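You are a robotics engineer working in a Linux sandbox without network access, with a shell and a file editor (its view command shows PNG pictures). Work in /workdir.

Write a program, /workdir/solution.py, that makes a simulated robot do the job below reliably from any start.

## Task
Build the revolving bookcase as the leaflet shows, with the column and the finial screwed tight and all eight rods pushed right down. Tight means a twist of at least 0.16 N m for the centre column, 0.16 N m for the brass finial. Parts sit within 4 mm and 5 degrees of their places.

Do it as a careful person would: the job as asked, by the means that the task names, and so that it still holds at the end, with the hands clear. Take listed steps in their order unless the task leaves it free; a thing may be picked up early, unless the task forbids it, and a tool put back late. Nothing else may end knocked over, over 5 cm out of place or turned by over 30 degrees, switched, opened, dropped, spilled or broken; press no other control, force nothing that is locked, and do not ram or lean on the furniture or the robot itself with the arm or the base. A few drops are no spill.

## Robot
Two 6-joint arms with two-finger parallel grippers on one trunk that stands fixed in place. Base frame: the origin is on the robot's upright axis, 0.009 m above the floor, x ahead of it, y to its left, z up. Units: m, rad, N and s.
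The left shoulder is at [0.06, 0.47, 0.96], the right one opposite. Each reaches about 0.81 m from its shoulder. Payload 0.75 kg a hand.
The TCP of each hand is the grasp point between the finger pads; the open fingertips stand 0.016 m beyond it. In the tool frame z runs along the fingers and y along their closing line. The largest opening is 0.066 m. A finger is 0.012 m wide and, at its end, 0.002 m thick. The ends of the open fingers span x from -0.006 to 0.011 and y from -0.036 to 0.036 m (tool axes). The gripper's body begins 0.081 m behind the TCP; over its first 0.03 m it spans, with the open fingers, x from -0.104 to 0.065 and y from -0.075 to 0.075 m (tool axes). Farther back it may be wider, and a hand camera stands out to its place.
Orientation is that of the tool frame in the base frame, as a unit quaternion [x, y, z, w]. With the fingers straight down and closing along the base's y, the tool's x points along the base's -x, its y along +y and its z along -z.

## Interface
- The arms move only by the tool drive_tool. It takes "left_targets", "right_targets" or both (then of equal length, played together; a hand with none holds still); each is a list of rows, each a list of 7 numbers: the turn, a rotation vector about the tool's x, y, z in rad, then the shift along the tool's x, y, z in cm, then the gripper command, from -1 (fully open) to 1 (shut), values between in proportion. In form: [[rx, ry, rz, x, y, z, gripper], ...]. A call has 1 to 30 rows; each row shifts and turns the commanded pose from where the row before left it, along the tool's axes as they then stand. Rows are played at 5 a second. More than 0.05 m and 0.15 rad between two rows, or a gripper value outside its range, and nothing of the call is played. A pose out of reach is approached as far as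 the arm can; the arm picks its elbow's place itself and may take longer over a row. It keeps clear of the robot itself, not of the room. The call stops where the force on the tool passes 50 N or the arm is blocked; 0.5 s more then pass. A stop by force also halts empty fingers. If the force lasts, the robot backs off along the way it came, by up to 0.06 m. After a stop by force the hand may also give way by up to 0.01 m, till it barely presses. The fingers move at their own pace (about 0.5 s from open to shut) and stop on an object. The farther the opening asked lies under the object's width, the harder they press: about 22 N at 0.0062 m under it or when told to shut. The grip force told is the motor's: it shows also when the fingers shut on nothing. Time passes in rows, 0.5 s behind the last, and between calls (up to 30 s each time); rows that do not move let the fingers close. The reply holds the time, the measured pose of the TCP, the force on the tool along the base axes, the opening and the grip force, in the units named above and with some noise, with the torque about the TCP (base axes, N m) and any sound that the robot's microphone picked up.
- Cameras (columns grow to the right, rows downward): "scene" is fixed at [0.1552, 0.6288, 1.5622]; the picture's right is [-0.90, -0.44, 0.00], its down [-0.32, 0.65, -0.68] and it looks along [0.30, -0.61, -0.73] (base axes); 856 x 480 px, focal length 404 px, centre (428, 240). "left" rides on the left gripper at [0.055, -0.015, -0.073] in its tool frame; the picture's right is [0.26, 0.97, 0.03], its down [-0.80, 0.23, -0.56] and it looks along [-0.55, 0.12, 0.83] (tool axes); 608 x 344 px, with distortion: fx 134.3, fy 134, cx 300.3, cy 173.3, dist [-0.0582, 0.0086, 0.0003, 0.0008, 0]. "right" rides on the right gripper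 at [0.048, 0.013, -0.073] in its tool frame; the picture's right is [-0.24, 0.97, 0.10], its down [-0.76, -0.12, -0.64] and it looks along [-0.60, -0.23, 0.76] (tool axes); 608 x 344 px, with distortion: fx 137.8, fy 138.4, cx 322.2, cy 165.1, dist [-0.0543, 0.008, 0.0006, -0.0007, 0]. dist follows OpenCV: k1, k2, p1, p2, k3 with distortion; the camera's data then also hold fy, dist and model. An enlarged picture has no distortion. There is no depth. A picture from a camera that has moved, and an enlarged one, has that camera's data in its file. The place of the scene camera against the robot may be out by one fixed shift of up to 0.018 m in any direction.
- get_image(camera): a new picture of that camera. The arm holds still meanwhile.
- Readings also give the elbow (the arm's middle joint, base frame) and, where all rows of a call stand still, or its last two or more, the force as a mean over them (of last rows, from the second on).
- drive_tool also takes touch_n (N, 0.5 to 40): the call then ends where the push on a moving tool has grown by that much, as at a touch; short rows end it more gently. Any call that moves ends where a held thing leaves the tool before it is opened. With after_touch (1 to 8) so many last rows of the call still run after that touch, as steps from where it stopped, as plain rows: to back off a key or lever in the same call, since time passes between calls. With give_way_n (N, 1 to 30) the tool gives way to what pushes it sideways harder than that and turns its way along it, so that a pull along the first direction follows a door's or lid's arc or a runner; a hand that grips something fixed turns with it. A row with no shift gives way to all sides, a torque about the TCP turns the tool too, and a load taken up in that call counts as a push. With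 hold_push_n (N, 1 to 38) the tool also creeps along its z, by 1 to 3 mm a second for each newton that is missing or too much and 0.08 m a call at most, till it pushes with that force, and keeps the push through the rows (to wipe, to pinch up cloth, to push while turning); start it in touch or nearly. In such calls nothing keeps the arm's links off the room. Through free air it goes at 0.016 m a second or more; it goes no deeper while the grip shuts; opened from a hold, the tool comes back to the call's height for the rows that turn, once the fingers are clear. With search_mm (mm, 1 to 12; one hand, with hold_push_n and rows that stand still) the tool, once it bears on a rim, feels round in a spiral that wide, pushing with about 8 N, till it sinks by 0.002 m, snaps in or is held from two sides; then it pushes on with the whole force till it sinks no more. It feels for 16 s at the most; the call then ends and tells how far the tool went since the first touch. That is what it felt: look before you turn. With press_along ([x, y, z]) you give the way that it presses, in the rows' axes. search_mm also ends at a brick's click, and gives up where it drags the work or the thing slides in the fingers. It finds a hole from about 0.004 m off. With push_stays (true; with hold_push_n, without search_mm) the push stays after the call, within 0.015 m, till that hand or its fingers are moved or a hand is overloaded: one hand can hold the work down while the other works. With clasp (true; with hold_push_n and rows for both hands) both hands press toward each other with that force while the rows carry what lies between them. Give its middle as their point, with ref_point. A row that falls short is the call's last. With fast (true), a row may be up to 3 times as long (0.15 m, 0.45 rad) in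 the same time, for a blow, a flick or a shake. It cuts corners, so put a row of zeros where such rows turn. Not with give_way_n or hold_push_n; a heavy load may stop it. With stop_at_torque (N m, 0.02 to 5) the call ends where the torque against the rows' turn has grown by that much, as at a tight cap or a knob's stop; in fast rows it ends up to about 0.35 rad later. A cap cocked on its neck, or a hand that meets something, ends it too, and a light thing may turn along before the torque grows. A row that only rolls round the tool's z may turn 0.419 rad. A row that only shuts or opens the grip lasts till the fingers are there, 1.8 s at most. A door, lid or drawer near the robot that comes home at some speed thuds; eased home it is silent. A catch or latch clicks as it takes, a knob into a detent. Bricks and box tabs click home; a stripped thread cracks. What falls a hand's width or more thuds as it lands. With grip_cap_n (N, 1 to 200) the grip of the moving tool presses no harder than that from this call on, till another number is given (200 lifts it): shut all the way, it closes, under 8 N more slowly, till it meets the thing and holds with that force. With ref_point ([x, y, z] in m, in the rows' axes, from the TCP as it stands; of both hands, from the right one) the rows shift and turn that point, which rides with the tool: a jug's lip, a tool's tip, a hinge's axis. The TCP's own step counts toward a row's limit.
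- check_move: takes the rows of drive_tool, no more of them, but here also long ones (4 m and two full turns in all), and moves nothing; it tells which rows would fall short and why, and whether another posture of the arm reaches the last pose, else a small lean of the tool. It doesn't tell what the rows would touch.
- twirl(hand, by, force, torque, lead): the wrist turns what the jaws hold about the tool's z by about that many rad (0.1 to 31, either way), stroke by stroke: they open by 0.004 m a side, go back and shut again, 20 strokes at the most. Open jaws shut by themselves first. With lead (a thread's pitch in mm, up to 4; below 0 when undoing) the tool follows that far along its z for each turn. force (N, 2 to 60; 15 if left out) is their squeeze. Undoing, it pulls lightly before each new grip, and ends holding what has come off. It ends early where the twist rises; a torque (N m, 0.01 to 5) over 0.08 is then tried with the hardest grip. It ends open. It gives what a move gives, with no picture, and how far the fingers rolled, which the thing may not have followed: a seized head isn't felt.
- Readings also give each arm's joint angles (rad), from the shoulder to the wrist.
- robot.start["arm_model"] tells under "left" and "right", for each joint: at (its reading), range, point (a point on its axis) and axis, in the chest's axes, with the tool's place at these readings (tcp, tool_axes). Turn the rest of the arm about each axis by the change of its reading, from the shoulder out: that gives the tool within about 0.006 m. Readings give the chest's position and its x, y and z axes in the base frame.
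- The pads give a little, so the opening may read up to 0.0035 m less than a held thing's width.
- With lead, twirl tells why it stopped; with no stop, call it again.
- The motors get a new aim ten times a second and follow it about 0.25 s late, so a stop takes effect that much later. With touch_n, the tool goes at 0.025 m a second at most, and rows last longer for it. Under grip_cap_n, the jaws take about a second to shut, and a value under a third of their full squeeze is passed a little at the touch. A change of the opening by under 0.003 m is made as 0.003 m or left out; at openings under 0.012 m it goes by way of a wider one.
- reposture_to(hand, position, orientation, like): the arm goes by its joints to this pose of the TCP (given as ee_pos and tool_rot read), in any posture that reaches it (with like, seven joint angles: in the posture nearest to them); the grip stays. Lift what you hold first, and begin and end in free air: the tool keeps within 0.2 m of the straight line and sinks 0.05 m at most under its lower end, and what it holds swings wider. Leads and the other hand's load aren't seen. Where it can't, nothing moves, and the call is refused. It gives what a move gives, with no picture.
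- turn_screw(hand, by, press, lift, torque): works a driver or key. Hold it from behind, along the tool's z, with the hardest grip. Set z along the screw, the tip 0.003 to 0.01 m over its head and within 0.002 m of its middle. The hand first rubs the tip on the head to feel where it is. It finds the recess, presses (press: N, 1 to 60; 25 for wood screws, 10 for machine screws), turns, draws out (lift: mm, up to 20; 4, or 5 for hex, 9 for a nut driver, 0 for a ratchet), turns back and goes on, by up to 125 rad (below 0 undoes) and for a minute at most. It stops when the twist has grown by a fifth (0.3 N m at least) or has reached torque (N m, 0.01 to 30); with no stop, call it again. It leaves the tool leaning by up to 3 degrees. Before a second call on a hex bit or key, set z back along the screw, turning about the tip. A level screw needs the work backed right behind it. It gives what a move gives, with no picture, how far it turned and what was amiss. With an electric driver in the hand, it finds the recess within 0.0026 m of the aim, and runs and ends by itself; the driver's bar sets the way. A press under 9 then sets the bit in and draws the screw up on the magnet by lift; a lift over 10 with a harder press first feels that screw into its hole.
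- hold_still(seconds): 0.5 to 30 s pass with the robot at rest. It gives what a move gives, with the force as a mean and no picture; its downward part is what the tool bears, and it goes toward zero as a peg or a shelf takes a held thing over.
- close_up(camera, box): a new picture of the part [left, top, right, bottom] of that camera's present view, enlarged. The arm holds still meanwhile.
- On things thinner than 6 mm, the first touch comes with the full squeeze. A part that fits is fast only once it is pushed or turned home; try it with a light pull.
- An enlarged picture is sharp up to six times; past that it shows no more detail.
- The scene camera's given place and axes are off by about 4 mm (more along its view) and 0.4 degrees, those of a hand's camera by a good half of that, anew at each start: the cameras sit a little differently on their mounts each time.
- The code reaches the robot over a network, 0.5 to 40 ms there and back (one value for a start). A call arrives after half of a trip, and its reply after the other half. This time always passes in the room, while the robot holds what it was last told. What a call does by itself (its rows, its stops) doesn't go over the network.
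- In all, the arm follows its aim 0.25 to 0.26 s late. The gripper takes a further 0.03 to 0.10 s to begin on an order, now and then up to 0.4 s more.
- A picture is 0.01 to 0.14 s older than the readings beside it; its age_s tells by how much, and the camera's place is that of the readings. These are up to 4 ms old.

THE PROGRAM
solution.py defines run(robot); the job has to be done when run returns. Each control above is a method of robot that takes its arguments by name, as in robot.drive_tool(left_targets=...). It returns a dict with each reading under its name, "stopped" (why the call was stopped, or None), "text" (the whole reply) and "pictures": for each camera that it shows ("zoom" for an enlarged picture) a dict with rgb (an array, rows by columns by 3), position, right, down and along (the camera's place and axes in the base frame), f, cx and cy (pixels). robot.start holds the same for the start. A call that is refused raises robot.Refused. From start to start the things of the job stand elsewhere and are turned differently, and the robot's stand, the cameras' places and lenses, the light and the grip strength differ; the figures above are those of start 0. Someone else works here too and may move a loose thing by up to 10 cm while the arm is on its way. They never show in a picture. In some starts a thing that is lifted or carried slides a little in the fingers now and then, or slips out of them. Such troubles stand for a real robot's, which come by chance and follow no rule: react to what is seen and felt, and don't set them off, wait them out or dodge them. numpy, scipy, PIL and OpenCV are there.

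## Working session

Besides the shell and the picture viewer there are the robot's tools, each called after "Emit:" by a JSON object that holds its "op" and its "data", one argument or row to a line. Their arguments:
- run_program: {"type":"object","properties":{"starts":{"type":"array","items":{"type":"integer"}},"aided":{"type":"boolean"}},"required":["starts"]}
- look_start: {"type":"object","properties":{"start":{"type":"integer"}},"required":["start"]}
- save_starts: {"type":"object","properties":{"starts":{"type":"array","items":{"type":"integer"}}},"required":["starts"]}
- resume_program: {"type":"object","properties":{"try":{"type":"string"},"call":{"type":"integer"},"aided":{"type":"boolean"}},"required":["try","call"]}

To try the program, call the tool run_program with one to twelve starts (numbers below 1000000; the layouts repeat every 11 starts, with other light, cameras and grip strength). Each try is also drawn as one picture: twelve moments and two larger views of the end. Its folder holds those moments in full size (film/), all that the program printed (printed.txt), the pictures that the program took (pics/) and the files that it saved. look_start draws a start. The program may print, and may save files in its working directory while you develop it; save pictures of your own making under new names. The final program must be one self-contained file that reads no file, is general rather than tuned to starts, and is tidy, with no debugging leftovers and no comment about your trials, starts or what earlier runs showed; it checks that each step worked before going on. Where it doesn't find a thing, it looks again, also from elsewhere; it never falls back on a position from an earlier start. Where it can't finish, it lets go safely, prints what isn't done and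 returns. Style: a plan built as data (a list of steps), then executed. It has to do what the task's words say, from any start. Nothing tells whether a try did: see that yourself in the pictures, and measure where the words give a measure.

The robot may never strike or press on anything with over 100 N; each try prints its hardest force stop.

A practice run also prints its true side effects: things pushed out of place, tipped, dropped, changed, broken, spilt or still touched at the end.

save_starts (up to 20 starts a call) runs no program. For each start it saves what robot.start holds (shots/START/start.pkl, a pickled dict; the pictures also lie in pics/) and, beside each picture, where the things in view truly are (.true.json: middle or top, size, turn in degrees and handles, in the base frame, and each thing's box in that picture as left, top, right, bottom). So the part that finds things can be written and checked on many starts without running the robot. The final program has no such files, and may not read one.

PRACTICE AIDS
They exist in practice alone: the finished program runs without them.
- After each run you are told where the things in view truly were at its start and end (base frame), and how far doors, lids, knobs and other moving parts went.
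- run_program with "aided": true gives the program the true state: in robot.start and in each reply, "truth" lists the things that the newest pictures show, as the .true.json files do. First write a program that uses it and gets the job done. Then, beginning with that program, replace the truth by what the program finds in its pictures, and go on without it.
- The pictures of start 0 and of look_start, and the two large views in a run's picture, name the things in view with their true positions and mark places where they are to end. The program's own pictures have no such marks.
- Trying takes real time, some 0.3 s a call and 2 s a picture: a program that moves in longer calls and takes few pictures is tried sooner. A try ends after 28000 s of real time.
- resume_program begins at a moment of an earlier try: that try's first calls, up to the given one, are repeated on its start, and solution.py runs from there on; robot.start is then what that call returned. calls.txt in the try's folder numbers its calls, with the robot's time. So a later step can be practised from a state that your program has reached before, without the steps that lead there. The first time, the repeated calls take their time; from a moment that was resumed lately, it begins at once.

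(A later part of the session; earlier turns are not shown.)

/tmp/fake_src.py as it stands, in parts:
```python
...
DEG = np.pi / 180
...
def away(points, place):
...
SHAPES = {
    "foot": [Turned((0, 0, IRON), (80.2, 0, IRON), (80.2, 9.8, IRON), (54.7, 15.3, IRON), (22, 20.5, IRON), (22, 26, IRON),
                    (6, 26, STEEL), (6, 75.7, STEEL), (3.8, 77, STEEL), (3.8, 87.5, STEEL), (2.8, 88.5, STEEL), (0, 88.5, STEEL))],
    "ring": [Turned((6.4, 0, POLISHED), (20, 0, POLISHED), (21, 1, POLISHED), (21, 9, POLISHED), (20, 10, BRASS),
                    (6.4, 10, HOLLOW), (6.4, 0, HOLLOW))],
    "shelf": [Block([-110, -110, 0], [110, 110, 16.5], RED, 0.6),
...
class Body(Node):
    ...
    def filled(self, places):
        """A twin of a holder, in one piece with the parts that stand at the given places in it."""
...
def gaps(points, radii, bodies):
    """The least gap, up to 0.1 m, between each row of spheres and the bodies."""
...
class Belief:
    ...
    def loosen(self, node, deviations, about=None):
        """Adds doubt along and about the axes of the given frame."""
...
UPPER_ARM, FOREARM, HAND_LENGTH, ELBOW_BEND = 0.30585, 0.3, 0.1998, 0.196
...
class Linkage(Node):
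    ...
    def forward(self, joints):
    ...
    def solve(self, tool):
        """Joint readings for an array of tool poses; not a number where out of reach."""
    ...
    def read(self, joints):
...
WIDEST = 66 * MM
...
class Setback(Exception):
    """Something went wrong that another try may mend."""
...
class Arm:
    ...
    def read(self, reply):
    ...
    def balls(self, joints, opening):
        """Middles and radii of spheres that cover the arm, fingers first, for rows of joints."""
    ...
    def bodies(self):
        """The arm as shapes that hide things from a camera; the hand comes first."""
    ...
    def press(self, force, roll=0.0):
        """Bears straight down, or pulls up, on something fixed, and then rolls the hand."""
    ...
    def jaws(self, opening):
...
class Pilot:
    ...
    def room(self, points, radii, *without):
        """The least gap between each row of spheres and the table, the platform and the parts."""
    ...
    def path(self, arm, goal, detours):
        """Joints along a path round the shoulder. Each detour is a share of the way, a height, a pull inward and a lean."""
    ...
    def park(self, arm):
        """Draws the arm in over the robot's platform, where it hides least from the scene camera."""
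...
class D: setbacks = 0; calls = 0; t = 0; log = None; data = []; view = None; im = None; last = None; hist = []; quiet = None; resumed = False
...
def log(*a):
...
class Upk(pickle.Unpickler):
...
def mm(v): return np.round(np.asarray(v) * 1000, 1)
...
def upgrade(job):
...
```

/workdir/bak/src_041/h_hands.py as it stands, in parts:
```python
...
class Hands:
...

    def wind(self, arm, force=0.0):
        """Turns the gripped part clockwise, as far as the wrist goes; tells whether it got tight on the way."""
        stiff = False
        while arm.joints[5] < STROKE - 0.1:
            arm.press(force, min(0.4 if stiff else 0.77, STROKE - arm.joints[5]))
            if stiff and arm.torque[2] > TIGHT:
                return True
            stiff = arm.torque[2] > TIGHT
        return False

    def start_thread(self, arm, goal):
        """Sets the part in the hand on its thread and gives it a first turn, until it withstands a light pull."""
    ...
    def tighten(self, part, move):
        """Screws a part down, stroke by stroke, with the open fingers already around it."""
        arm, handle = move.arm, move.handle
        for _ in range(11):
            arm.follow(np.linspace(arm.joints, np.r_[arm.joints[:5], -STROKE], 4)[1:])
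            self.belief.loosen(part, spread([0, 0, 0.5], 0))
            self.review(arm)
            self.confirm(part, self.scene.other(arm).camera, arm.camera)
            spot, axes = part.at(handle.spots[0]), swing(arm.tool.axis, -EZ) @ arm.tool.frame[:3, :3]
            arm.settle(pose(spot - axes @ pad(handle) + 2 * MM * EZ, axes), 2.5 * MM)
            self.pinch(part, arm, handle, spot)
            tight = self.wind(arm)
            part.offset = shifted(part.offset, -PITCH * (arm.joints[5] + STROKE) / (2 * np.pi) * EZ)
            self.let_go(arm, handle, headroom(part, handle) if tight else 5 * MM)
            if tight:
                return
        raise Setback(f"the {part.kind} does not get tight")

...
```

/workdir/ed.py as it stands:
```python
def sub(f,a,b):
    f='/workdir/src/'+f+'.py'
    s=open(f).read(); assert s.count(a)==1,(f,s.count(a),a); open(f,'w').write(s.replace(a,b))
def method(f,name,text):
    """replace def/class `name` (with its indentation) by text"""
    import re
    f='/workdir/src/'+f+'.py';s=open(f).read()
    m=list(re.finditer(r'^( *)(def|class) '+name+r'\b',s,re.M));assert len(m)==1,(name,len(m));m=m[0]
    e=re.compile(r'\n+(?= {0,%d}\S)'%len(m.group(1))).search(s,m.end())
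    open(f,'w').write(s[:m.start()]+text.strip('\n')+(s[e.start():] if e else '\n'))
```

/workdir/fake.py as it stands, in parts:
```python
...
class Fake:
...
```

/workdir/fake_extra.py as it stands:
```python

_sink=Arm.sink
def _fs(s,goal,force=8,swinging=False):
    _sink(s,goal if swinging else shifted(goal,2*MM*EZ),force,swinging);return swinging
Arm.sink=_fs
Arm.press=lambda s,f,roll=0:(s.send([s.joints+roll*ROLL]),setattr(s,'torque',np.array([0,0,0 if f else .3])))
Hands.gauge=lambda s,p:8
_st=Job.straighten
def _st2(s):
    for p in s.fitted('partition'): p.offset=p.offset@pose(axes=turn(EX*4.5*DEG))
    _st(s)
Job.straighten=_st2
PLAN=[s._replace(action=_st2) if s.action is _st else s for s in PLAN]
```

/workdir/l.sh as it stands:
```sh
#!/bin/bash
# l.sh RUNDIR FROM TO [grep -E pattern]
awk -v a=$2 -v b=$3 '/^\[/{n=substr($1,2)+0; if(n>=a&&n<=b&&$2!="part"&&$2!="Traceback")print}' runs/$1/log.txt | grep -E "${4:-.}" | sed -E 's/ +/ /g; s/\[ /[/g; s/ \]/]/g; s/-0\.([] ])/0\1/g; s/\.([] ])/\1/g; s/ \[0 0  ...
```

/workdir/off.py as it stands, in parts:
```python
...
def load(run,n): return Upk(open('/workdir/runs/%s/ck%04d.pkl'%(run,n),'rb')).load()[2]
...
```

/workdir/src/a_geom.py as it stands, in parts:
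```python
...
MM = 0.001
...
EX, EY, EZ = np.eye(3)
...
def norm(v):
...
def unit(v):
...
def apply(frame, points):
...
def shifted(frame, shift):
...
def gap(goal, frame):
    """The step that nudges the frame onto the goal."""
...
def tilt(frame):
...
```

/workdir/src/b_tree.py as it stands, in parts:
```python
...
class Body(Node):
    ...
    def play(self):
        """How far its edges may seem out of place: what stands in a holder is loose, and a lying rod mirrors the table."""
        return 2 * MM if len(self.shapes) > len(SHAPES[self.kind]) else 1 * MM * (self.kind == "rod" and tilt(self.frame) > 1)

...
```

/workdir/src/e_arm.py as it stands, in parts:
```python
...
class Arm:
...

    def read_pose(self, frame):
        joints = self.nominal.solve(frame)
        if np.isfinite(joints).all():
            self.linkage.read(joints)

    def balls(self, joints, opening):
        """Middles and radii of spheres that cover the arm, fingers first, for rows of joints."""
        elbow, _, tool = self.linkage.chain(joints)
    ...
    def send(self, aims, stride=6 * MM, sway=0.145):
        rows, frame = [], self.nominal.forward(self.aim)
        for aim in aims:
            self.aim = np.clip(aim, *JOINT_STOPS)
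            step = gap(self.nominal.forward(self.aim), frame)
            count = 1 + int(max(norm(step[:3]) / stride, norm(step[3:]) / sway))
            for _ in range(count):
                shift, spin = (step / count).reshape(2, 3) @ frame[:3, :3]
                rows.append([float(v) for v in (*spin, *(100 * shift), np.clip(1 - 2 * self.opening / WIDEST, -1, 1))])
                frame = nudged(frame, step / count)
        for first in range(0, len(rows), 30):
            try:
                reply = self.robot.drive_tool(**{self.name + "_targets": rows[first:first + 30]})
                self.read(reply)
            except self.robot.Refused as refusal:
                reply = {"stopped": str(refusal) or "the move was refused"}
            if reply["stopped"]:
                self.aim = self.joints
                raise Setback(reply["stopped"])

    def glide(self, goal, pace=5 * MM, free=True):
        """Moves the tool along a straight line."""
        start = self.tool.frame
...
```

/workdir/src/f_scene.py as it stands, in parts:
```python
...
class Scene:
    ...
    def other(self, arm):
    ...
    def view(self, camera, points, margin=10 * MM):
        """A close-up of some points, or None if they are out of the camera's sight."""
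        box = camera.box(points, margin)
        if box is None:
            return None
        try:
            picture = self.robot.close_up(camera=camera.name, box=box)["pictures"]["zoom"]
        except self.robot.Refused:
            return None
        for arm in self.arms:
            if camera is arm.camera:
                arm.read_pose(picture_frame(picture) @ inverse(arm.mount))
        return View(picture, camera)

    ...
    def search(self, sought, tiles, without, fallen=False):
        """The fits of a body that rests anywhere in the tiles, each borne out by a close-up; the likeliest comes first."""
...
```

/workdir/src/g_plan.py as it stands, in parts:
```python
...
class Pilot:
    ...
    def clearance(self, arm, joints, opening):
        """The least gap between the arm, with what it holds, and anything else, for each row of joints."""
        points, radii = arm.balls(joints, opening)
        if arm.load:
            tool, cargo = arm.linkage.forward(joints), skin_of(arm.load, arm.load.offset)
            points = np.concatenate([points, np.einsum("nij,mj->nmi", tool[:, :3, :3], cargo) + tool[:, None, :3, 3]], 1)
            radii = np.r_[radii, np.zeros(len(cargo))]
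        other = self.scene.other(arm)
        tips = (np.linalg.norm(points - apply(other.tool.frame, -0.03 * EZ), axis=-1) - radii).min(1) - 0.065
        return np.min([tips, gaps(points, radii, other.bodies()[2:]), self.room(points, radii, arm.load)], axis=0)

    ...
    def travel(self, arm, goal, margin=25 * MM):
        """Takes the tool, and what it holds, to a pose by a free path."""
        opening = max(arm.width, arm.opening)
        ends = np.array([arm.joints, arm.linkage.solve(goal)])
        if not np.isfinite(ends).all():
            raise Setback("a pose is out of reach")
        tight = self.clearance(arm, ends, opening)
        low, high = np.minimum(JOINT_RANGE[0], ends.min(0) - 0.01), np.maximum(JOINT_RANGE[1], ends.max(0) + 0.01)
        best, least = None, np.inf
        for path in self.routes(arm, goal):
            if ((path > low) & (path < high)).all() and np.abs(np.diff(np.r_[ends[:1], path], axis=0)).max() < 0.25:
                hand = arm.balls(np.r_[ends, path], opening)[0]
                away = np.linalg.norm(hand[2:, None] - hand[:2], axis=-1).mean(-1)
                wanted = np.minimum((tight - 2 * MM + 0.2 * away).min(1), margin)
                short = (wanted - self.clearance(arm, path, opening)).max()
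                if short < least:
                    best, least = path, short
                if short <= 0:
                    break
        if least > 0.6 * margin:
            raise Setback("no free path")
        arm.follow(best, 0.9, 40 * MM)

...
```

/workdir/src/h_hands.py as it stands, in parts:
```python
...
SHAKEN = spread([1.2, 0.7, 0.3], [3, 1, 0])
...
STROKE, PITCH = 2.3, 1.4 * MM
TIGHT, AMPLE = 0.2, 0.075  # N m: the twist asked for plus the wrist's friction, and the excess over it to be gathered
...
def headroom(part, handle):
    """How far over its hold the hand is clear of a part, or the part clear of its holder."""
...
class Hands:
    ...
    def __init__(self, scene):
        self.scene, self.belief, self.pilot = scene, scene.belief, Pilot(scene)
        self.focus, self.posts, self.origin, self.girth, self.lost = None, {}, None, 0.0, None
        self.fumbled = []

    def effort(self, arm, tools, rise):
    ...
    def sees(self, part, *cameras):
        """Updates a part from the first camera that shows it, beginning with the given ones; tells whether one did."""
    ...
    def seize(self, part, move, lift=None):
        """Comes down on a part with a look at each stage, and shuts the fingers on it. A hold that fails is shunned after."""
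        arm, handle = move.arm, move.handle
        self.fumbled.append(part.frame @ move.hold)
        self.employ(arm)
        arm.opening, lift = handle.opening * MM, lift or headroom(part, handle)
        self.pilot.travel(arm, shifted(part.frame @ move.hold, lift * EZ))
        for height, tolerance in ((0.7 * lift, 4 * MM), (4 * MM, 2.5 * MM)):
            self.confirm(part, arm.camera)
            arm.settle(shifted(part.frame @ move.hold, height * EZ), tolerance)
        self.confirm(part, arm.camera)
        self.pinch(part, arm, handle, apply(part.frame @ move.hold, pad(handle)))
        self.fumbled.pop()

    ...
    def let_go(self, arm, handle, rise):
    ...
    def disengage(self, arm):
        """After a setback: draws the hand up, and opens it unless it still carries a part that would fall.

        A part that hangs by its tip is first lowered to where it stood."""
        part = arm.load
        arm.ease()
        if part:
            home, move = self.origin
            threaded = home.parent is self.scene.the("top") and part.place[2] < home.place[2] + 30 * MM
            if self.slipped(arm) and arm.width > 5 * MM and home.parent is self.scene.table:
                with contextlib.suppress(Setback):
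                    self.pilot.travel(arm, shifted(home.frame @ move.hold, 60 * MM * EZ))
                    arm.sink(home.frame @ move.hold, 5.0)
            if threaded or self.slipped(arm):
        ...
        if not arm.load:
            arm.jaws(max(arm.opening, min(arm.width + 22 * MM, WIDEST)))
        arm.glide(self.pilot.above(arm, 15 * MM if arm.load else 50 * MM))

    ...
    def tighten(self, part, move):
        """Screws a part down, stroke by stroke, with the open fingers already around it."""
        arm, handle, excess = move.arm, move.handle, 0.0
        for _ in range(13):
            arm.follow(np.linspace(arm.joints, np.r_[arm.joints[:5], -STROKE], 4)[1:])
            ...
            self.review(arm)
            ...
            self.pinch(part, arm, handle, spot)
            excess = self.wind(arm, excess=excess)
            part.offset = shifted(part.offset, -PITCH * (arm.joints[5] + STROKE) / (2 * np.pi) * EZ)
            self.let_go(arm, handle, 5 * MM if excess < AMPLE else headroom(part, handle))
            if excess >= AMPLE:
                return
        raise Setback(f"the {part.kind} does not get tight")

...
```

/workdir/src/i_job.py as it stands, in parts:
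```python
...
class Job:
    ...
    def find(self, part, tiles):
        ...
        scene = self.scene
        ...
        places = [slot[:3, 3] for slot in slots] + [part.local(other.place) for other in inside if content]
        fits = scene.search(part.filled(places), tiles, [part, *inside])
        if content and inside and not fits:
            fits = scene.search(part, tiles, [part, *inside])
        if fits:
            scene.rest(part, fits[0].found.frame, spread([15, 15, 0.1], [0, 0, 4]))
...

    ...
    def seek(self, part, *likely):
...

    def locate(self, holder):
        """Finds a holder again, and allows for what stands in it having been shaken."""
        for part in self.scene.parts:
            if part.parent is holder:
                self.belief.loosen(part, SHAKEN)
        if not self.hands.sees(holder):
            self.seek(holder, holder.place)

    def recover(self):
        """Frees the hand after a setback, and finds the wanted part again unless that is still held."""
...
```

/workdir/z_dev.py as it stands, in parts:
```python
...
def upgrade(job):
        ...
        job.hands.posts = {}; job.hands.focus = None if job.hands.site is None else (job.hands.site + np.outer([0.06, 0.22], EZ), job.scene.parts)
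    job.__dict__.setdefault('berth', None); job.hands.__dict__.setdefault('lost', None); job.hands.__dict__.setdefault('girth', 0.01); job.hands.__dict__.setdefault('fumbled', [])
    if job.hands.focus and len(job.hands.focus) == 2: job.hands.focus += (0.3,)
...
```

```bash
cd /workdir && cat > /tmp/c2.py <<'E'
import sys
__name__='x'
exec(open('/workdir/fake.py').read())
D.log=open('/dev/null','w')
for ck in sys.argv[1:]:
    first,D.calls,job=Upk(open('/workdir/'+ck,'rb')).load(); upgrade(job)
    D.robot=Fake(job)
    arm=job.scene.arms[0]
    def fol(path,*a):
        T=arm.linkage.forward(path);P,R=arm.balls(path,.066)
        own=(away(P[:,:-12],arm.shoulder)-R[:-12]).min(1)
        for k in range(0,len(path),5): print(k,np.round(path[k]/DEG),mm(T[k,:3,3]),mm(own[k]))
    arm.follow=fol
    job.pilot.park(arm)
E
timeout 200 python3 /tmp/c2.py runs/041_start498/ck0179.pkl
```

```text
0 [  0.  34.  92. -19.  41.  61.] [567.  426.6 811.7] 418.1
5 [  3.  27.  98. -17.  42.  61.] [538.1 448.8 839.1] 391.3
10 [  5.  19. 105. -14.  44.  60.] [505.3 469.  862.8] 361.4
15 [  7.  12. 111. -11.  45.  59.] [469.3 487.1 882.5] 328.9
20 [  4.   6. 116.  -9.  47.  57.] [438.  473.6 893.1] 302.0
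25 [ -4.   4. 119.  -7.  50.  51.] [411.1 421.1 895.2] 282.7
30 [-13.   1. 121.  -6.  53.  45.] [377.5 377.1 897.1] 261.6
35 [-22.  -2. 124.  -4.  55.  40.] [339.1 342.4 898.8] 240.7
40 [-30.  -4. 127.  -3.  58.  34.] [298.2 317.1 900.5] 220.3
45 [-39.  -7. 129.  -1.  61.  28.] [256.6 301.3 902. ] 200.4
50 [-48. -10. 132.   0.  64.  23.] [216.3 294.1 903.5] 181.0
55 [-56. -12. 135.   1.  67.  17.] [178.9 294.9 905. ] 162.1
60 [-65. -15. 137.   3.  70.  12.] [145.8 302.4 906.4] 143.7
65 [-74. -18. 140.   4.  72.   6.] [118.  315.2 907.7] 126.0
70 [-82. -20. 143.   6.  75.   0.] [ 96.2 331.8 909.1] 108.8
75 [-91. -23. 145.   7.  78.  -5.] [ 80.8 350.6 910.4] 92.2
80 [-92. -24. 141.   6.  80.  -5.] [ 73.4 327.7 929.4] 109.5
85 [-88. -23. 131.   3.  81.  -1.] [ 73.5 280.1 966.4] 144.6
90 [-85. -23. 122.   0.  82.   3.] [  79.2  238.4 1010.4] 173.6
```

```bash
cd /workdir && cat > /tmp/e.py <<'E'
from ed import *
method('e_arm','read_pose','''
    def read_pose(self, frame):
        """Notes the joints for a pose; that of a stretched arm may read a little beyond its reach."""
        inward = unit(self.shoulder - apply(frame, -HAND_LENGTH * EZ))
        joints = self.nominal.solve(shifted(frame, np.outer(np.arange(30) * MM, inward)))
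        self.linkage.read(joints[np.isfinite(joints).all(1)][0])
''')
sub('e_arm','''                self.read(reply)
            except self.robot.Refused as refusal:
                reply = {"stopped": str(refusal) or "the move was refused"}
            if reply["stopped"]:
                self.aim = self.joints
                raise Setback(reply["stopped"])
''','''                self.read(reply)
                short = "out of reach" in reply["text"] and norm(gap(frame, self.nominal.forward(self.joints))[:3]) > 30 * MM
                trouble = reply["stopped"] or short and "the arm falls short"
            except self.robot.Refused as refusal:
                trouble = str(refusal) or "the move was refused"
            if trouble:
                self.aim = self.joints
                raise Setback(trouble)
''')
sub('g_plan','''        return np.min([tips, gaps(points, radii, other.bodies()[2:]), self.room(points, radii, arm.load)], axis=0)''',
'''        own_base = away(points[:, 0], arm.shoulder) - 0.15
        return np.min([tips, own_base, gaps(points, radii, other.bodies()[2:]), self.room(points, radii, arm.load)], axis=0)''')
sub('g_plan','''                away = np.linalg.norm(hand[2:, None] - hand[:2], axis=-1).mean(-1)
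                wanted = np.minimum((tight - 2 * MM + 0.2 * away).min(1), margin)''','''                gone = np.linalg.norm(hand[2:, None] - hand[:2], axis=-1).mean(-1)
                wanted = np.minimum((tight - 2 * MM + 0.2 * gone).min(1), margin)''')
sub('h_hands','arm.jaws(max(arm.opening, min(arm.width + 22 * MM, WIDEST)))','arm.jaws(arm.opening or min(arm.width + 22 * MM, WIDEST))')
sub('b_tree','''        return 2 * MM if len(self.shapes) > len(SHAPES[self.kind]) else 1 * MM * (self.kind == "rod" and tilt(self.frame) > 1)''',
'''        return 2 * MM if self.shapes is not SHAPES[self.kind] else 1 * MM * (self.kind == "rod" and tilt(self.frame) > 1)''')
sub('i_job','''        fits = scene.search(part.filled(places), tiles, [part, *inside])
        if content and inside and not fits:
            fits = scene.search(part, tiles, [part, *inside])
''','''        fits = scene.search(part.filled(places) if content else part, tiles, [part, *inside])
        if content and inside and not fits:
            fits = scene.search(part.filled([]), tiles, [part, *inside])
''')
method('i_job','locate','''
    def locate(self, holder):
        """Finds a holder again, and allows for what stands in it having been shaken. The rack is also known by its partitions."""
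        inside = [part for part in self.scene.parts if part.parent is holder]
        for part in inside:
            self.belief.loosen(part, SHAKEN)
        if not any(self.hands.sees(part) for part in [holder, *inside] if part.kind != "rod"):
            self.seek(holder, holder.place)
''')
E
PYTHONPATH=/workdir python3 /tmp/e.py && grep -n "def away" -A4 src/a_geom.py && python3 build.py ck=runs/042_start1006/ck0769.pkl rec last=14 loose=6
```

```text
84:def away(points, place):
85-    return np.linalg.norm((points - place)[..., :2], axis=-1)
86-
87-
88-def tilt(frame):
```

Emit:
{"op": "resume_program", "data": {
  "try": "042_start1006",
  "call": 769
}}

```text
start 1006: the program ran to its end; ended at 1657 s after 347 calls; force stops 0; side effects: none; picture: runs/048_start1006/film.png
truly, at the start (base frame, m): bookcase foot middle [0.541, -0.154, 0.789], turned -99.0 degrees; bearing ring middle [0.383, -0.139, 0.751], turned -19.0 degrees; grooved shelf middle [0.367, 0.204, 0.766], turned -79.0 degrees; partition middle [0.597, 0.195, 0.83], turned -109.0 degrees; partition middle [0.641, 0.18, 0.83], turned -109.0 degrees; partition middle [0.553, 0.068, 0.83], turned -109.0 degrees; partition middle [0.597, 0.053, 0.83], turned -109.0 degrees; top board middle [0.391, -0.406, 0.76], turned -84.0 degrees; gallery rod middle [0.558, -0.291, 0.843], turned -96.0 degrees; gallery rod middle [0.602, -0.296, 0.843], turned -96.0 degrees; gallery rod middle [0.556, -0.338, 0.843], turned -96.0 degrees; gallery rod middle [0.597, -0.345, 0.843], turned -96.0 degrees; gallery rod middle [0.551, -0.389, 0.843], turned -96.0 degrees; gallery rod middle [0.592, -0.392, 0.843], turned -96.0 degrees; gallery rod middle [0.546, -0.434, 0.843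], turned -96.0 degrees; gallery rod middle [0.588, -0.438, 0.843], turned -96.0 degrees
truly, at the end (base frame, m): bookcase foot middle [0.346, 0.03, 0.789], turned -104.0 degrees; grooved shelf middle [0.346, 0.03, 0.8], turned 65.0 degrees; partition middle [0.395, 0.033, 0.866], turned 155.0 degrees; partition middle [0.296, 0.026, 0.866], turned -25.0 degrees; partition middle [0.35, -0.02, 0.866], turned 65.0 degrees; partition middle [0.342, 0.079, 0.866], turned -115.0 degrees; top board middle [0.347, 0.03, 0.959], turned -114.0 degrees; gallery rod middle [0.558, -0.291, 0.843], turned -96.0 degrees; gallery rod middle [0.602, -0.296, 0.843], turned -96.0 degrees; gallery rod middle [0.556, -0.338, 0.843], turned -96.0 degrees; gallery rod middle [0.597, -0.345, 0.843], turned -96.0 degrees; gallery rod middle [0.551, -0.389, 0.843], turned -96.0 degrees; gallery rod middle [0.592, -0.392, 0.843], turned -96.0 degrees; gallery rod middle [0.546, -0.434, 0.843], turned -96.0 degrees; gallery rod middle [0.588, -0.438, 0.843], turned -96.0 degrees; centre column middle [0.346, 0.03, 0.901], turned 4.0 degrees
partition 4 in its groove: resumed
The bookcase is built.
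```

```bash
cd /workdir && ./l.sh 048_start1006 769 1200 'STEP|SETB|take|search|gauged|obs .* rack|shortfall|right \[.*dir'; python3 build.py ck=runs/042_start1010/ck1860.pkl rec loose=6
```

```text
[777] obs scene rack .61 (.02 n328 s.4) (.61 n350 s3.4) [21.3 -12.6 -.1] [0 0 7.1]
[779] STEP 11 partition 4 in its groove t 1294 cpu 1
[779] take partition [628 44.8 752.5] left 4.77 dir [-74 -26 -62] [28.9 3.4 139.7]
[829] shortfall 7.0
[847] shortfall 6.9
[868] shortfall 7.4
[889] shortfall 5.8
[907] shortfall 5.8
[928] shortfall 7.7
[951] shortfall -1.3
[960] gauged partition [-6 52.5 -34.1] tilt .1
[960] STEP 12 partitions upright t 1481 cpu 8
[961] gauged partition [25.7 -44.7 7.7] tilt .1
[962] gauged partition [-25.8 44.6 6.8] tilt .2
[964] gauged partition [44.7 25.7 7.2] tilt .1
[966] gauged partition [-44.4 -25.4 6.6] tilt .3
[966] STEP 13 top board on the pin t 1481 cpu 8
[966] take top [390.5 -402.9 743.9] right .79 dir [0 64 -77] [0 -6.1 28.3]
[1019] shortfall 26.2
[1037] shortfall 25.9
[1058] shortfall 26.4
[1079] shortfall 26.3
[1102] shortfall -.9
```

Emit:
{"op": "resume_program", "data": {
  "try": "042_start1010",
  "call": 1860
}}

```text
start 1010: the program ran to its end; ended at 2979 s after 167 calls; force stops 0; side effects: none; picture: runs/049_start1010/film.png
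truly, at the start (base frame, m): bookcase foot middle [0.522, -0.014, 0.775], turned 5.0 degrees; bearing ring middle [0.36, 0.01, 0.736], turned 110.0 degrees; grooved shelf middle [0.405, 0.334, 0.751], turned -94.0 degrees; partition middle [0.566, 0.34, 0.817], turned -85.0 degrees; partition middle [0.613, 0.344, 0.817], turned -85.0 degrees; partition middle [0.577, 0.203, 0.817], turned -85.0 degrees; partition middle [0.624, 0.207, 0.817], turned -85.0 degrees; top board middle [0.383, -0.316, 0.745], turned 88.0 degrees; gallery rod middle [0.546, -0.178, 0.83], turned -91.0 degrees; gallery rod middle [0.591, -0.182, 0.83], turned -91.0 degrees; gallery rod middle [0.545, -0.227, 0.83], turned -91.0 degrees; gallery rod middle [0.59, -0.228, 0.83], turned -91.0 degrees; gallery rod middle [0.544, -0.276, 0.83], turned -91.0 degrees; gallery rod middle [0.589, -0.277, 0.83], turned -91.0 degrees; gallery rod middle [0.543, -0.325, 0.83], turned -91.0 degrees; gallery rod middle [0.588, -0.326, 0.83], turned -91.0 degrees
truly, at the end (base frame, m): bookcase foot middle [0.376, 0.023, 0.775], turned -27.0 degrees; bearing ring middle [0.376, 0.023, 0.762], turned 88.0 degrees; grooved shelf middle [0.376, 0.023, 0.787], turned -133.0 degrees; partition middle [0.327, 0.034, 0.854], turned -43.0 degrees; partition middle [0.387, 0.072, 0.854], turned -133.0 degrees; partition middle [0.426, 0.011, 0.854], turned -43.0 degrees; partition middle [0.368, -0.029, 0.854], turned 47.0 degrees; top board middle [0.376, 0.023, 0.948], turned -43.0 degrees; gallery rod middle [0.371, 0.159, 0.869], turned -122.0 degrees; gallery rod middle [0.24, 0.018, 0.869], turned -31.0 degrees; gallery rod middle [0.485, -0.002, 0.869], turned 127.0 degrees; gallery rod middle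 [0.268, 0.047, 0.869], turned -56.0 degrees; gallery rod middle [0.352, -0.086, 0.869], turned 41.0 degrees; gallery rod middle [0.401, 0.132, 0.869], turned -141.0 degrees; gallery rod middle [0.382, -0.113, 0.869], turned 58.0 degrees; gallery rod middle [0.513, 0.028, 0.869], turned 147.0 degrees
finial screwed tight: resumed
finial screwed tight: stopped in row 14 (left hand): the held thing left the tool; the commanded pose is now the measured one
finial screwed tight: stopped in row 6 (left hand): the held thing left the tool; the commanded pose is now the measured one
finial screwed tight: stopped in row 15 (left hand): the held thing left the tool; the commanded pose is now the measured one
finial screwed tight: a pose is out of reach
finial screwed tight: a pose is out of reach
finial screwed tight: a pose is out of reach
FAILED Abort('a pose is out of reach')
```

```bash
cd /workdir && ./l.sh 042_start1010 1780 1862 'STEP|SETB|take|press|jaws|exam|finial'| tail -32; echo; ./l.sh 049_start1010 1860 1990 'STEP|SETB|take|press|jaws|glide|travel|finial|trim' | head -70
```

```text
[1799] press [0 .8] moved [-.6 -.2 -.2] F [.5 -2.4 -2.8] twist .01
[1800] press [0 .8] moved [-.9 -.1 .1] F [-2.1 3.1 -5.4] twist .03
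[1801] press [0 .8] moved [-.1 .7 -.1] F [-1.5 1.4 -9] twist .04
[1803] jaws left 53.4 moved [0 -.1 0] F [1 -1.2 -.2]
[1811] obs right finial hidden (.00 n0 s.0)
[1812] obs left finial .96 (.96 n173 s1.3) [-.2 -.2 0] [0 -.1 0]
[1816] jaws left 28.8 moved [0 .4 0] F [3 -4.4 .3]
[1817] press [0 .8] moved [.4 -.3 .1] F [.5 -1.1 -5.4] twist .05
[1818] press [0 .8] moved [.4 -.9 -.2] F [.4 -4 -3.9] twist .03
[1819] press [0 .8] moved [-.2 -1.1 -.2] F [.9 -3.2 .2] twist .03
[1820] press [0 .8] moved [-1 -.2 -.1] F [-.8 -.7 0] twist .03
[1821] press [0 .8] moved [-.8 .5 .1] F [-3.2 4.1 -1.2] twist .06
[1822] press [0 .8] moved [-.1 .6 0] F [-4.7 7.6 -4.3] twist .05
[1824] jaws left 53.8 moved [.2 -.6 2] F [-.7 .9 -1.5]
[1832] obs right finial hidden (.00 n0 s.0)
[1833] obs left finial .99 (.99 n174 s.9) [-.1 0 .2] [.1 0 -.1]
[1835] jaws left 28.2 moved [-.7 -.1 -.2] F [2.2 -3.5 .3]
[1836] press [0 .8] moved [.3 0 .2] F [1.2 -1.1 -.2] twist .03
[1837] press [0 .8] moved [.1 -.9 .2] F [2.5 -5 -3.4] twist .07
[1838] press [0 .8] moved [-.6 -.6 0] F [.3 -1.6 -4.9] twist .05
[1839] press [0 .8] moved [-.5 -.2 -.1] F [.2 -2.4 -1.3] twist .04
[1840] press [0 .8] moved [-.4 .2 -.2] F [-1.9 1.4 1.6] twist .05
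[1841] press [0 .8] moved [-.2 .4 .1] F [-2.3 4 -4.8] twist .05
[1843] jaws left 54.1 moved F [-1.3 2.6 -2.7]
[1851] obs right finial hidden (.00 n0 s.0)
[1852] obs left finial .96 (.96 n172 s.6) [-.1 0 0]
[1856] jaws left 28.6 moved [.2 0 .1] F [.1 0 0]
[1857] press [0 .8] moved [.5 -.1 0] F [1.2 -.1 .6] twist .08
[1858] press [0 .8] moved [-1.7 1 .2] F [-2.9 3.5 0] twist .2
[1859] press [0 .8] moved [8.8 6.9 .6] F [1 9.8 0] twist .31
[1860] SETBACK stopped in row 8 (left hand): the held thing left the tool; the commanded pose is now the measured one send <- press <- wind <- tighten <- screw <- act
[1862] jaws left 22.1 moved [1.3 -.6 .3] F [1.1 -1 .3]

[1862] jaws left 22.1 moved [.9 -.9 -.2] F [1.2 -.9 .7]
[1863] glide left [357.2 45.1 1035.5] miss [.1 .6 1.9] [.3 .1 .1] F [-4.2 5.8 -2.8] w 22.1 
[1871] STEP 22 finial screwed tight t 2810 cpu 3
[1871] take finial [362.3 27.8 962.7] left .58 dir [0 0 -100] [.7 -.7 19.9]
[1873] travel left [362.8 28.7 1007.6] miss [.4 1.8 1.8] q [-55 45 30 -2 107 -119] cpu .0
[1874] obs left finial .93 (.93 n175 s1.2) [.1 .1 .3]
[1875] glide left [362.9 28.8 1000.4] miss [-2.6 -.2 3.4] [-.1 -.3 -.2] F [5 -7.2 2] w 54.1 
[1876] obs left finial .93 (.93 n174 s1.1) [.1 0 0]
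[1877] glide left [363 28.8 986.9] miss [.9 .3 2.3] [-.2 0 0] F [4.9 -6.8 2.3] w 54.1 
[1878] obs left finial .91 (.91 n179 s.7) [0 0 .1]
[1883] trim 5 off [.6 .1 .6]
[1884] jaws left 28.2 moved [-.5 0 -1.2] F [-1 .9 7]
[1886] jaws left 54.2 moved [.1 0 0] F [-1.1 1.5 -.7]
[1887] glide left [363 28.9 987.4] miss [-.1 .4 1.9] [-.2 -.3 0] F [-4.1 6 -1.9] w 54.2 
[1893] obs right finial hidden (.00 n0 s.0)
[1894] obs left finial .97 (.97 n174 s.8) [.1 .1 .2]
[1895] glide left [362.8 28.9 985.2] miss [.4 .4 3.7] [-.2 -.1 .1] F [4.8 -6.7 1.5] w 54.2 
[1907] trim 12 off [.5 -.7 -1.4]
[1908] jaws left 28.6 moved [-.6 -.2 -.1] F [.1 -.2 -.5]
[1909] press [0 .8] moved [-7.3 -3.7 .7] F [-7 3.7 -.3] twist -.14
[1910] SETBACK stopped in row 14 (left hand): the held thing left the tool; the commanded pose is now the measured one send <- press <- wind <- tighten <- screw <- act
[1912] jaws left 22.1 moved [-.5 -1.3 1.1] F [-3 3.6 -.9]
[1913] glide left [344.4 32.8 1036.9] miss [-.5 1.5 1.5] [.2 -.1 -.2] F [-3.6 5.4 -2.6] w 22.1 
[1921] STEP 22 finial screwed tight t 2877 cpu 5
[1921] take finial [365.5 28 963.3] left .58 dir [0 0 -100] [.7 -.7 19.9]
[1922] travel left [366 28.9 1008.2] miss [-1.8 2 1] q [-54 46 27 -2 108 -118] cpu .0
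[1923] obs left finial .95 (.95 n174 s1.9) [-.1 -.3 -.2] [0 0 -.1]
[1924] glide left [365.9 28.6 1000.6] miss [-.4 -.5 2.1] [-.2 -.1 -.1] F [5 -7 2.2] w 54.1 
[1925] obs left finial .93 (.93 n178 s1.6) [-.1 -.1 -.1]
[1926] glide left [365.8 28.5 987] miss [-.2 -.6 .8] [-.2 0 0] F [5 -6.7 1.6] w 54.1 
[1927] obs left finial .96 (.96 n180 s.4)
[1930] trim 3 off [.4 .1 1.3]
[1931] jaws left 28.2 moved [-.4 .1 0] F [-4 5.1 .6]
[1933] jaws left 54.2 moved [-.4 .4 .2] F [-1.7 2.2 -2.3]
[1934] glide left [365.3 29.4 989.7] miss [.8 -.9 -.1] [-.2 -.3 -.2] F [-3.8 5.4 -2.1] w 54.2 
[1940] obs right finial hidden (.00 n0 s.0)
[1941] obs left finial .95 (.95 n173 s.8) [-.1 0 .1] [0 0 -.1]
[1942] glide left [365.5 28.5 985.1] miss [-.1 -1 3.6] [-.5 -.3 -.1] F [4.6 -6.8 1.4] w 54.2 
[1943] trim 1 off [.3 .2 -.6]
[1944] jaws left 28.6 moved [-.3 -.1 0] F [.7 -.8 -.1]
[1945] press [0 .8] moved [-5.3 -3.7 .4] F [-4.2 -1.2 -1.3] twist .25
[1946] press [0 .4] moved [-2.4 2.1 .4] F [-6.5 8.9 -.2] twist .2
[1947] SETBACK stopped in row 6 (left hand): the held thing left the tool; the commanded pose is now the measured one send <- press <- wind <- tighten <- screw <- act
[1949] jaws left 22.1 moved [-.1 -.2 .1] F [-.5 1 0]
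[1950] glide left [348 32.5 1020.8] miss [-.5 .5 6] [-.5 -.3 0] F [-3.5 5.2 -2.6] w 22.1 
[1958] STEP 22 finial screwed tight t 2919 cpu 7
[1958] take finial [370.7 28.9 963.2] left .58 dir [0 0 -100] [.7 -.7 19.9]
[1960] travel left [371.3 29.8 1008.1] miss [-.5 -.7 -1.3] q [-54 47 25 -2 109 -117] cpu .0
[1961] obs left finial .95 (.95 n178 s1.2) [-.1 -.1 0] [0 0 -.1]
[1962] glide left [371.2 29.7 1000.5] miss [.4 .5 2.8] [-.1 -.1 .3] F [4.1 -5.5 1.6] w 54.1 
[1963] obs left finial .94 (.94 n175 s1.2) [0 -.1 -.1]
[1964] glide left [371.1 29.6 986.9] miss [-.7 -.6 1.5] [-.2 0 .3] F [5.2 -7.1 1.9] w 54.1 
[1965] obs left finial .97 (.97 n179 s1.4) [-.1 0 0] [0 0 -.2]
[1966] trim 1 off [-.6 .2 .5]
[1967] jaws left 28.0 moved [-.1 -.3 0] F [-3 5 -.2]
[1969] jaws left 54.1 moved [0 -.4 2.3] F [-2 2.7 -2.6]
[1970] glide left [370.4 29 990.8] miss [-.2 -.3 -2.9] [.2 .2 -.2] F [-4.4 6 -2.9] w 54.1 
[1976] obs right finial hidden (.00 n0 s.0)
[1977] obs left finial .95 (.95 n172 s.6) [0 0 .1]
[1978] glide left [370.8 29.6 985.1] miss [.3 -1.1 2.7] [-.2 -.4 0] F [4.7 -7 1.4] w 54.1 
[1980] trim 2 off [-.2 .7 -.5]
[1981] jaws left 28.8 moved F [1.8 -2.4 -.1]
[1982] press [0 .8] moved [-4.6 -3.4 .8] F [-3.8 -1.4 .2] twist .19
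[1983] SETBACK stopped in row 15 (left hand): the held thing left the tool; the commanded pose is now the measured one send <- press <- wind <- tighten <- screw <- act
[1985] jaws left 22.1 moved [-.9 -.7 -2.2] F [2.6 -3.3 1.9]
[1986] glide left [354.4 32.5 1021] miss [.2 .4 5.2] [-.4 -.5 -.4] F [-3.9 5.3 -2.5] w 22.1 
```

```bash
cd /workdir && cat > /tmp/tw3.py <<'E'
import glob,re,numpy as np
A={}
for f in sorted(glob.glob('/workdir/runs/04[0-2]_start*/log.txt')):
    st=None;o={}
    for l in open(f):
        m=re.search(r'STEP (\d+)',l)
        if m: st=int(m[1])
        m=re.search(r'press \[ *([\d.-]+) +([\d.]+) *\] moved \[([^\]]*)\].*twist ([\d.-]+)',l)
        if m:
            d=np.hypot(*[float(x) for x in m[3].split()][:2]);t=float(m[4])
            o.setdefault(st,[]).append((float(m[1]),d,t))
            A.setdefault((st,float(m[1])>0,t>.13),[]).append(d)
    print(f.split('/')[-2][4:],' | '.join(' '.join('%.2f/%.0f'%(t,d) for F,d,t in v if t>.13).replace('0.','.') for v in o.values()))
for k,v in sorted(A.items()): print(k,len(v),np.round(np.percentile(v,[50,90,99,100]),1))
E
python3 /tmp/tw3.py
```

```text
start298 .35/1 .82/2 .59/1 | 
start396 .78/0 .81/0 | 
start397 .75/1 .57/1 .65/2 | 
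start398 .28/0 .38/1 | 
start399 .15/0 .42/0 .22/1 .48/0
start400 .35/0 .43/0 | 
start401 .40/1 .62/4 .48/2
start402 .44/0 .31/1 | 
start403 .18/1 .67/1 .56/1 | 
start404 .18/0 .46/1 .30/0 | 
start405 .97/1 1.14/2 | 
start406 
start406 .25/1 .66/0 | .29/1 .57/1
start495 .32/1 .65/2 | .30/0 .28/3 .40/3
start496 .63/0 .71/0 | .53/2 .49/7 .26/4
start497 .29/1 .49/0 | .19/0 .51/1
start498 .87/2 .58/0 | .25/1 .83/1
start499 .35/0 .31/2 | .24/1 .23/3 .30/1
start500 .64/0 .80/1 | .61/2 .61/1
start501 .14/0 .37/0 .32/2 | .31/2 .37/2
start502 .81/0 .81/1 | .21/1 .29/4 .22/6
start503 .39/3 .44/3 | .29/2 .33/1
start504 .54/1 .30/6 | .32/0 .18/5 .28/4 .18/2 .49/3 .35/2 .24/2
start505 .49/1 .45/1 | .33/3 .43/7 .29/3 .51/1
start1000 .45/1 | .39/1
start1001 .34/1 | .14/1 .34/1
start1002 .33/0 | .58/3
start1003 .30/1 .59/2 | .23/4 .21/3 .53/2
start1004 .19/1 .53/1 | .58/0
start1005 .44/1 | .25/1 .29/0
start1006 .25/1 .59/0
start1007 .24/1 .33/1 | .33/0
start1008 1.25/1 | .76/1
start1009 .19/2 .76/2 | .22/3 .18/6 .32/4
start1010 .29/0 .36/0 | .20/2 .31/11
start1011 .56/1 | .63/1
(7, False, False) 1003 [0.5 1.3 2.  2.5]
(7, False, True) 72 [0.7 1.9 4.8 6. ]
(7, True, False) 210 [0.5 0.9 1.3 1.4]
(21, False, False) 88 [0.9 1.6 1.9 2. ]
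(21, True, False) 53 [0.9 1.4 1.7 1.7]
(22, False, False) 928 [0.7 1.4 2.1 6.3]
(22, False, True) 53 [ 1.9  5.2  9.  11.2]
(22, True, False) 138 [0.7 1.3 2.  2.6]
```

```bash
cd /workdir && cat > /tmp/e.py <<'E'
from ed import *
method('h_hands','wind','''
    def wind(self, arm, force=0.0):
        """Turns the gripped part clockwise for one stroke, or until it is tight or the pads creep off it.

        Adds up the twist that is read in excess of tight."""
        before = arm.tool.place
        while arm.joints[5] < STROKE - 0.1 and self.excess < AMPLE and away(arm.tool.place, before) < 3 * MM:
            before = arm.tool.place
            arm.press(force, min(0.4, STROKE - arm.joints[5]))
            self.excess += max(arm.torque[2] - TIGHT, 0) * (not force)
''')
sub('h_hands','''        arm, handle, excess = move.arm, move.handle, 0.0
''','''        arm, handle = move.arm, move.handle
''')
sub('h_hands','''            excess = self.wind(arm, excess=excess)
''','''            self.wind(arm)
''')
sub('h_hands','''            self.let_go(arm, handle, 5 * MM if excess < AMPLE else headroom(part, handle))
            if excess >= AMPLE:
                return
''','''            self.let_go(arm, handle, 5 * MM if self.excess < AMPLE else headroom(part, handle))
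            if self.excess >= AMPLE:
                self.excess = 0.0
                return
''')
sub('h_hands','''        self.fumbled = []
''','''        self.fumbled, self.excess = [], 0.0
''')
E
PYTHONPATH=/workdir python3 /tmp/e.py && sed -i "s/job.hands.__dict__.setdefault('fumbled', \[\])/&; job.hands.__dict__.setdefault('excess', 0.0)/" z_dev.py && python3 build.py ck=runs/042_start1010/ck1860.pkl rec loose=6; ./l.sh 048_start1006 805 960 | grep -v 'obs .* shelf' | cut -c1-130 | head -90
```

```text
[805] travel left [344.6 137.3 958.4] miss [1.4 -1.2 -4.8] q [-28 14 106 -61 66 117] cpu .1
[809] obs left partition .89 (.89 n77 s.7) [0 -.7 .1] [-.3 0 -.1]
[810] obs scene partition .96 (.96 n157 s1.3) [-.1 -.3 .1] [-.1 0 -.1]
[811] obs right partition .88 (.88 n30 s1.4) [-.3 -.7 .5] [-.2 .1 0]
[812] glide left [341.7 137 950.7] miss [-1.5 1.4 -.9] [.2 .3 0] F [0 .3 .4] w 6.9 
[813] glide left [352.2 107.7 942.7] miss [.1 -1.1 1.8] [-.5 .3 -.3] F [-2.9 2.3 -.4] w 6.9 
[817] obs left partition .90 (.90 n76 s.3) [.1 -.1 0] [0 -.1 0]
[818] obs scene partition .93 (.93 n95 s.8) [0 -.1 -.1] [0 0 -.1]
[819] obs right partition .70 (.70 n17 s1.0) (.87 n16 s.6) [-.2 -.4 .3] [-.1 .1 0]
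[821] trim 2 off [1.5 -.7 5]
[825] sink False {'swinging': True} miss [.1 1.2 -9.2] push -1 [0, 0, 2, 6] F [-1.7 3.1 5.9]
[827] obs left partition .90 (.90 n77 s.7) [-.2 .3 0] [.1 .1 0]
[828] obs scene partition .92 (.92 n89 s.9) [0 0 -.2] [.1 0 -.1]
[829] obs right partition hidden (1.00 n10 s.1)
[829] shortfall 7.0
[830] glide left [351.4 108.7 940.7] miss [-.5 -.4 1.2] [-.2 -.1 .1] F [3.2 -2.1 -2] w 6.9 
[834] obs left partition .90 (.90 n76 s.3) [.1 .2 0]
[835] obs scene partition .89 (.89 n94 s1.0) [0 0 -.2] [.1 -.1 -.1]
[836] obs right partition .75 (.75 n17 s.4) [0 0 .1]
[840] trim 4 off [1.3 -1.1 5.7]
[843] sink False {'swinging': True} miss [.7 .4 -8.9] push -2 [0, 0, 4] F [-1.3 2.3 4.2]
[845] obs left partition .92 (.92 n77 s.7) [.2 -.1 0] [-.1 -.1 .1]
[846] obs scene partition .89 (.89 n92 s.6) [.1 .1 -.1] [.1 0 0]
[847] obs right partition hidden (.91 n11 s.4)
[847] shortfall 6.9
[848] glide left [350.1 108.3 940.5] miss [2 -.8 1] [-.1 -.6 0] F [3.5 -1.9 -1.8] w 6.9 
[849] glide left [350.1 108.3 940.5] miss [.8 -1.5 1.2] [-.1 0 .3] F [3.5 -1.1 -2.2] w 6.9 
[853] obs left partition .91 (.91 n77 s.4) [.1 -.1 0] [-.1 0 .1]
[854] obs scene partition .83 (.83 n97 s.8) [0 0 -.2] [.1 0 -.1]
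[855] obs right partition .90 (.90 n16 s.1) [0 .1 0]
[860] trim 5 off [2.6 -2.1 8.6]
[864] sink False {'swinging': True} miss [-1.4 2.5 -9.5] push -2 [0, 0, 0, 3] F [-.6 2.6 2.8]
[866] obs left partition .88 (.88 n78 s1.6) [-.7 .5 0] [.2 .3 -.1]
[867] obs scene partition .87 (.87 n92 s.6) [0 .1 -.1] [.1 0 -.1]
[868] obs right partition hidden (.90 n11 s.3)
[868] shortfall 7.4
[871] glide left [350.1 109.4 940.9] miss [-2.1 -.3 .1] [0 .1 0] F [3.3 -2.1 -1.9] w 6.9 
[872] glide left [350.1 109.4 940.9] miss [-.6 .3 -1.3] [0 .2 -.4] F [3.3 -1.8 -1.9] w 6.9 
[876] obs left partition .91 (.91 n77 s.3) [.1 .2 0]
[877] obs scene partition .91 (.91 n96 s.7) [.1 .1 -.1] [.1 -.1 0]
[878] obs right partition .83 (.83 n19 s.4) [0 -.1 .1]
[881] trim 3 off [1.6 -1.2 6.8]
[885] sink False {'swinging': True} miss [-.3 -.1 -7.9] push -0 [-1, 0, 2, 5] F [-2.1 4 5.3]
[887] obs left partition .90 (.90 n78 s.3) [0 -.1 0] [-.1 0 0]
[888] obs scene partition .90 (.90 n95 s.5) [0 0 -.1]
[889] obs right partition hidden (.00 n0 s.0)
[889] shortfall 5.8
[890] glide left [348.7 108.6 939.2] miss [-.4 .1 2.1] [.1 -.4 -.3] F [3.5 -1.6 -1.9] w 6.9 
[894] obs left partition .92 (.92 n77 s.6) [.2 -.1 0] [-.1 -.1 .1]
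[895] obs scene partition .85 (.85 n96 s.7) [0 0 -.1]
[896] obs right partition .93 (.93 n16 s.2) [.1 .1 0] [.1 0 0]
[900] trim 4 off [1.4 -.7 4.6]
[903] sink False {'swinging': True} miss [-.3 -.4 -7.8] push -3 [0, 1, 4] F [-1.8 2.1 3.7]
[905] obs left partition .88 (.88 n67 s.6) [-.1 .1 0] [0 .1 .2]
[906] obs scene partition .91 (.91 n95 s.4)
[907] obs right partition hidden (.00 n0 s.0)
[907] shortfall 5.8
[908] glide left [350.4 108.2 939.2] miss [-.6 .4 -.8] [.3 0 -.1] F [.8 -.3 -2.9] w 6.9 
[912] obs left partition .90 (.90 n76 s.3) [0 .1 0] [0 0 .1]
[913] obs scene partition .88 (.88 n95 s.7) [0 0 -.1] [.1 0 -.1]
[914] obs right partition .74 (.74 n17 s.6) (.88 n18 s.5) [-.1 -.2 .2] [-.1 0 0]
[920] trim 6 off [2 -1.1 7.2]
[924] sink False {'swinging': True} miss [-1.4 4 -9.8] push -1 [0, 1, 4, 7] F [-2.3 3.6 7.1]
[926] obs left partition .89 (.89 n79 s1.2) [-.4 .7 0] [.3 .2 0]
[927] obs scene partition .91 (.91 n93 s.8) [.3 .6 -.1] [.3 -.1 0]
[928] obs right partition hidden (.89 n11 s.5)
[928] shortfall 7.7
[931] glide left [349.5 109.8 940.9] miss [-1.5 -.3 .5] [0 0 -.2] F [3.1 -1.7 -1.7] w 6.9 
[935] obs left partition .88 (.88 n75 s.5) [.4 .4 0] [.1 -.2 0]
[936] obs scene partition .87 (.87 n97 s.9) [.1 .4 -.2] [.2 -.1 0]
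[937] obs right partition .74 (.74 n16 s.3) (.94 n17 s.4) [.1 .3 0] [.1 0 0]
[940] trim 3 off [2.1 -1.1 6.8]
[947] sink False {'swinging': True} miss [.7 0 -.7] push -1 [0, 0, 2, 1, 1, 3, 5] F [-.8 2.8 5.2]
[949] obs left partition .87 (.87 n65 s1.4) [.8 .3 -.1] [.1 -.3 .2]
[950] obs scene partition .88 (.88 n86 s.4) [.1 .1 0] [.1 0 0]
[951] obs right partition hidden (.00 n0 s.0)
[951] shortfall -1.3
[951] release at [-.5 0 -1.2] tilt .6
[954] trim 3 off [.8 .5 0]
[956] jaws left 31.8 moved F [.4 .1 -.2]
[957] glide left [368.3 146.4 960.8] miss [2.1 .3 1.5] [-.3 -.7 0] F [.1 -.4 -2] w 31.8 
[960] obs left partition 1.00 (1.00 n136 s.5) [.2 1.1 -.2] [0 .1 0]
[960] gauged partition [-6 52.5 -34.1] tilt .1
[960] STEP 12 partitions upright t 1481 cpu 8
```

Emit:
{"op": "resume_program", "data": {
  "try": "042_start1010",
  "call": 1860
}}

```text
start 1010: the program ran to its end; ended at 3036 s after 154 calls; force stops 0; side effects: none; picture: runs/050_start1010/film.png
truly, at the start (base frame, m): bookcase foot middle [0.522, -0.014, 0.775], turned 5.0 degrees; bearing ring middle [0.36, 0.01, 0.736], turned 110.0 degrees; grooved shelf middle [0.405, 0.334, 0.751], turned -94.0 degrees; partition middle [0.566, 0.34, 0.817], turned -85.0 degrees; partition middle [0.613, 0.344, 0.817], turned -85.0 degrees; partition middle [0.577, 0.203, 0.817], turned -85.0 degrees; partition middle [0.624, 0.207, 0.817], turned -85.0 degrees; top board middle [0.383, -0.316, 0.745], turned 88.0 degrees; gallery rod middle [0.546, -0.178, 0.83], turned -91.0 degrees; gallery rod middle [0.591, -0.182, 0.83], turned -91.0 degrees; gallery rod middle [0.545, -0.227, 0.83], turned -91.0 degrees; gallery rod middle [0.59, -0.228, 0.83], turned -91.0 degrees; gallery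 rod middle [0.544, -0.276, 0.83], turned -91.0 degrees; gallery rod middle [0.589, -0.277, 0.83], turned -91.0 degrees; gallery rod middle [0.543, -0.325, 0.83], turned -91.0 degrees; gallery rod middle [0.588, -0.326, 0.83], turned -91.0 degrees
truly, at the end (base frame, m): grooved shelf middle [0.361, 0.022, 0.787], turned -64.0 degrees; partition middle [0.333, -0.02, 0.854], turned 26.0 degrees; partition middle [0.319, 0.05, 0.854], turned -64.0 degrees; partition middle [0.389, 0.064, 0.854], turned 26.0 degrees; partition middle [0.403, -0.006, 0.854], turned 116.0 degrees; top board middle [0.361, 0.023, 0.948], turned 27.0 degrees; gallery rod middle [0.232, 0.065, 0.869], turned -53.0 degrees; gallery rod middle [0.318, -0.107, 0.869], turned 39.0 degrees; gallery rod middle [0.423, 0.116, 0.869], turned -160.0 degrees; gallery rod middle [0.3, -0.071, 0.869], turned 13.0 degrees; gallery rod middle [0.455, -0.038, 0.869], turned 112.0 degrees; gallery rod middle [0.268, 0.083, 0.869], turned -68.0 degrees; gallery rod middle [0.491, -0.02, 0.869], turned 128.0 degrees; gallery rod middle [0.404, 0.152, 0.869], turned -141.0 degrees; centre column middle [0.361, 0.022, 0.89], turned -57.0 degrees; brass finial middle [0.361, 0.022, 0.979], turned -14.0 degrees
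finial screwed tight: resumed
The bookcase is built.
```

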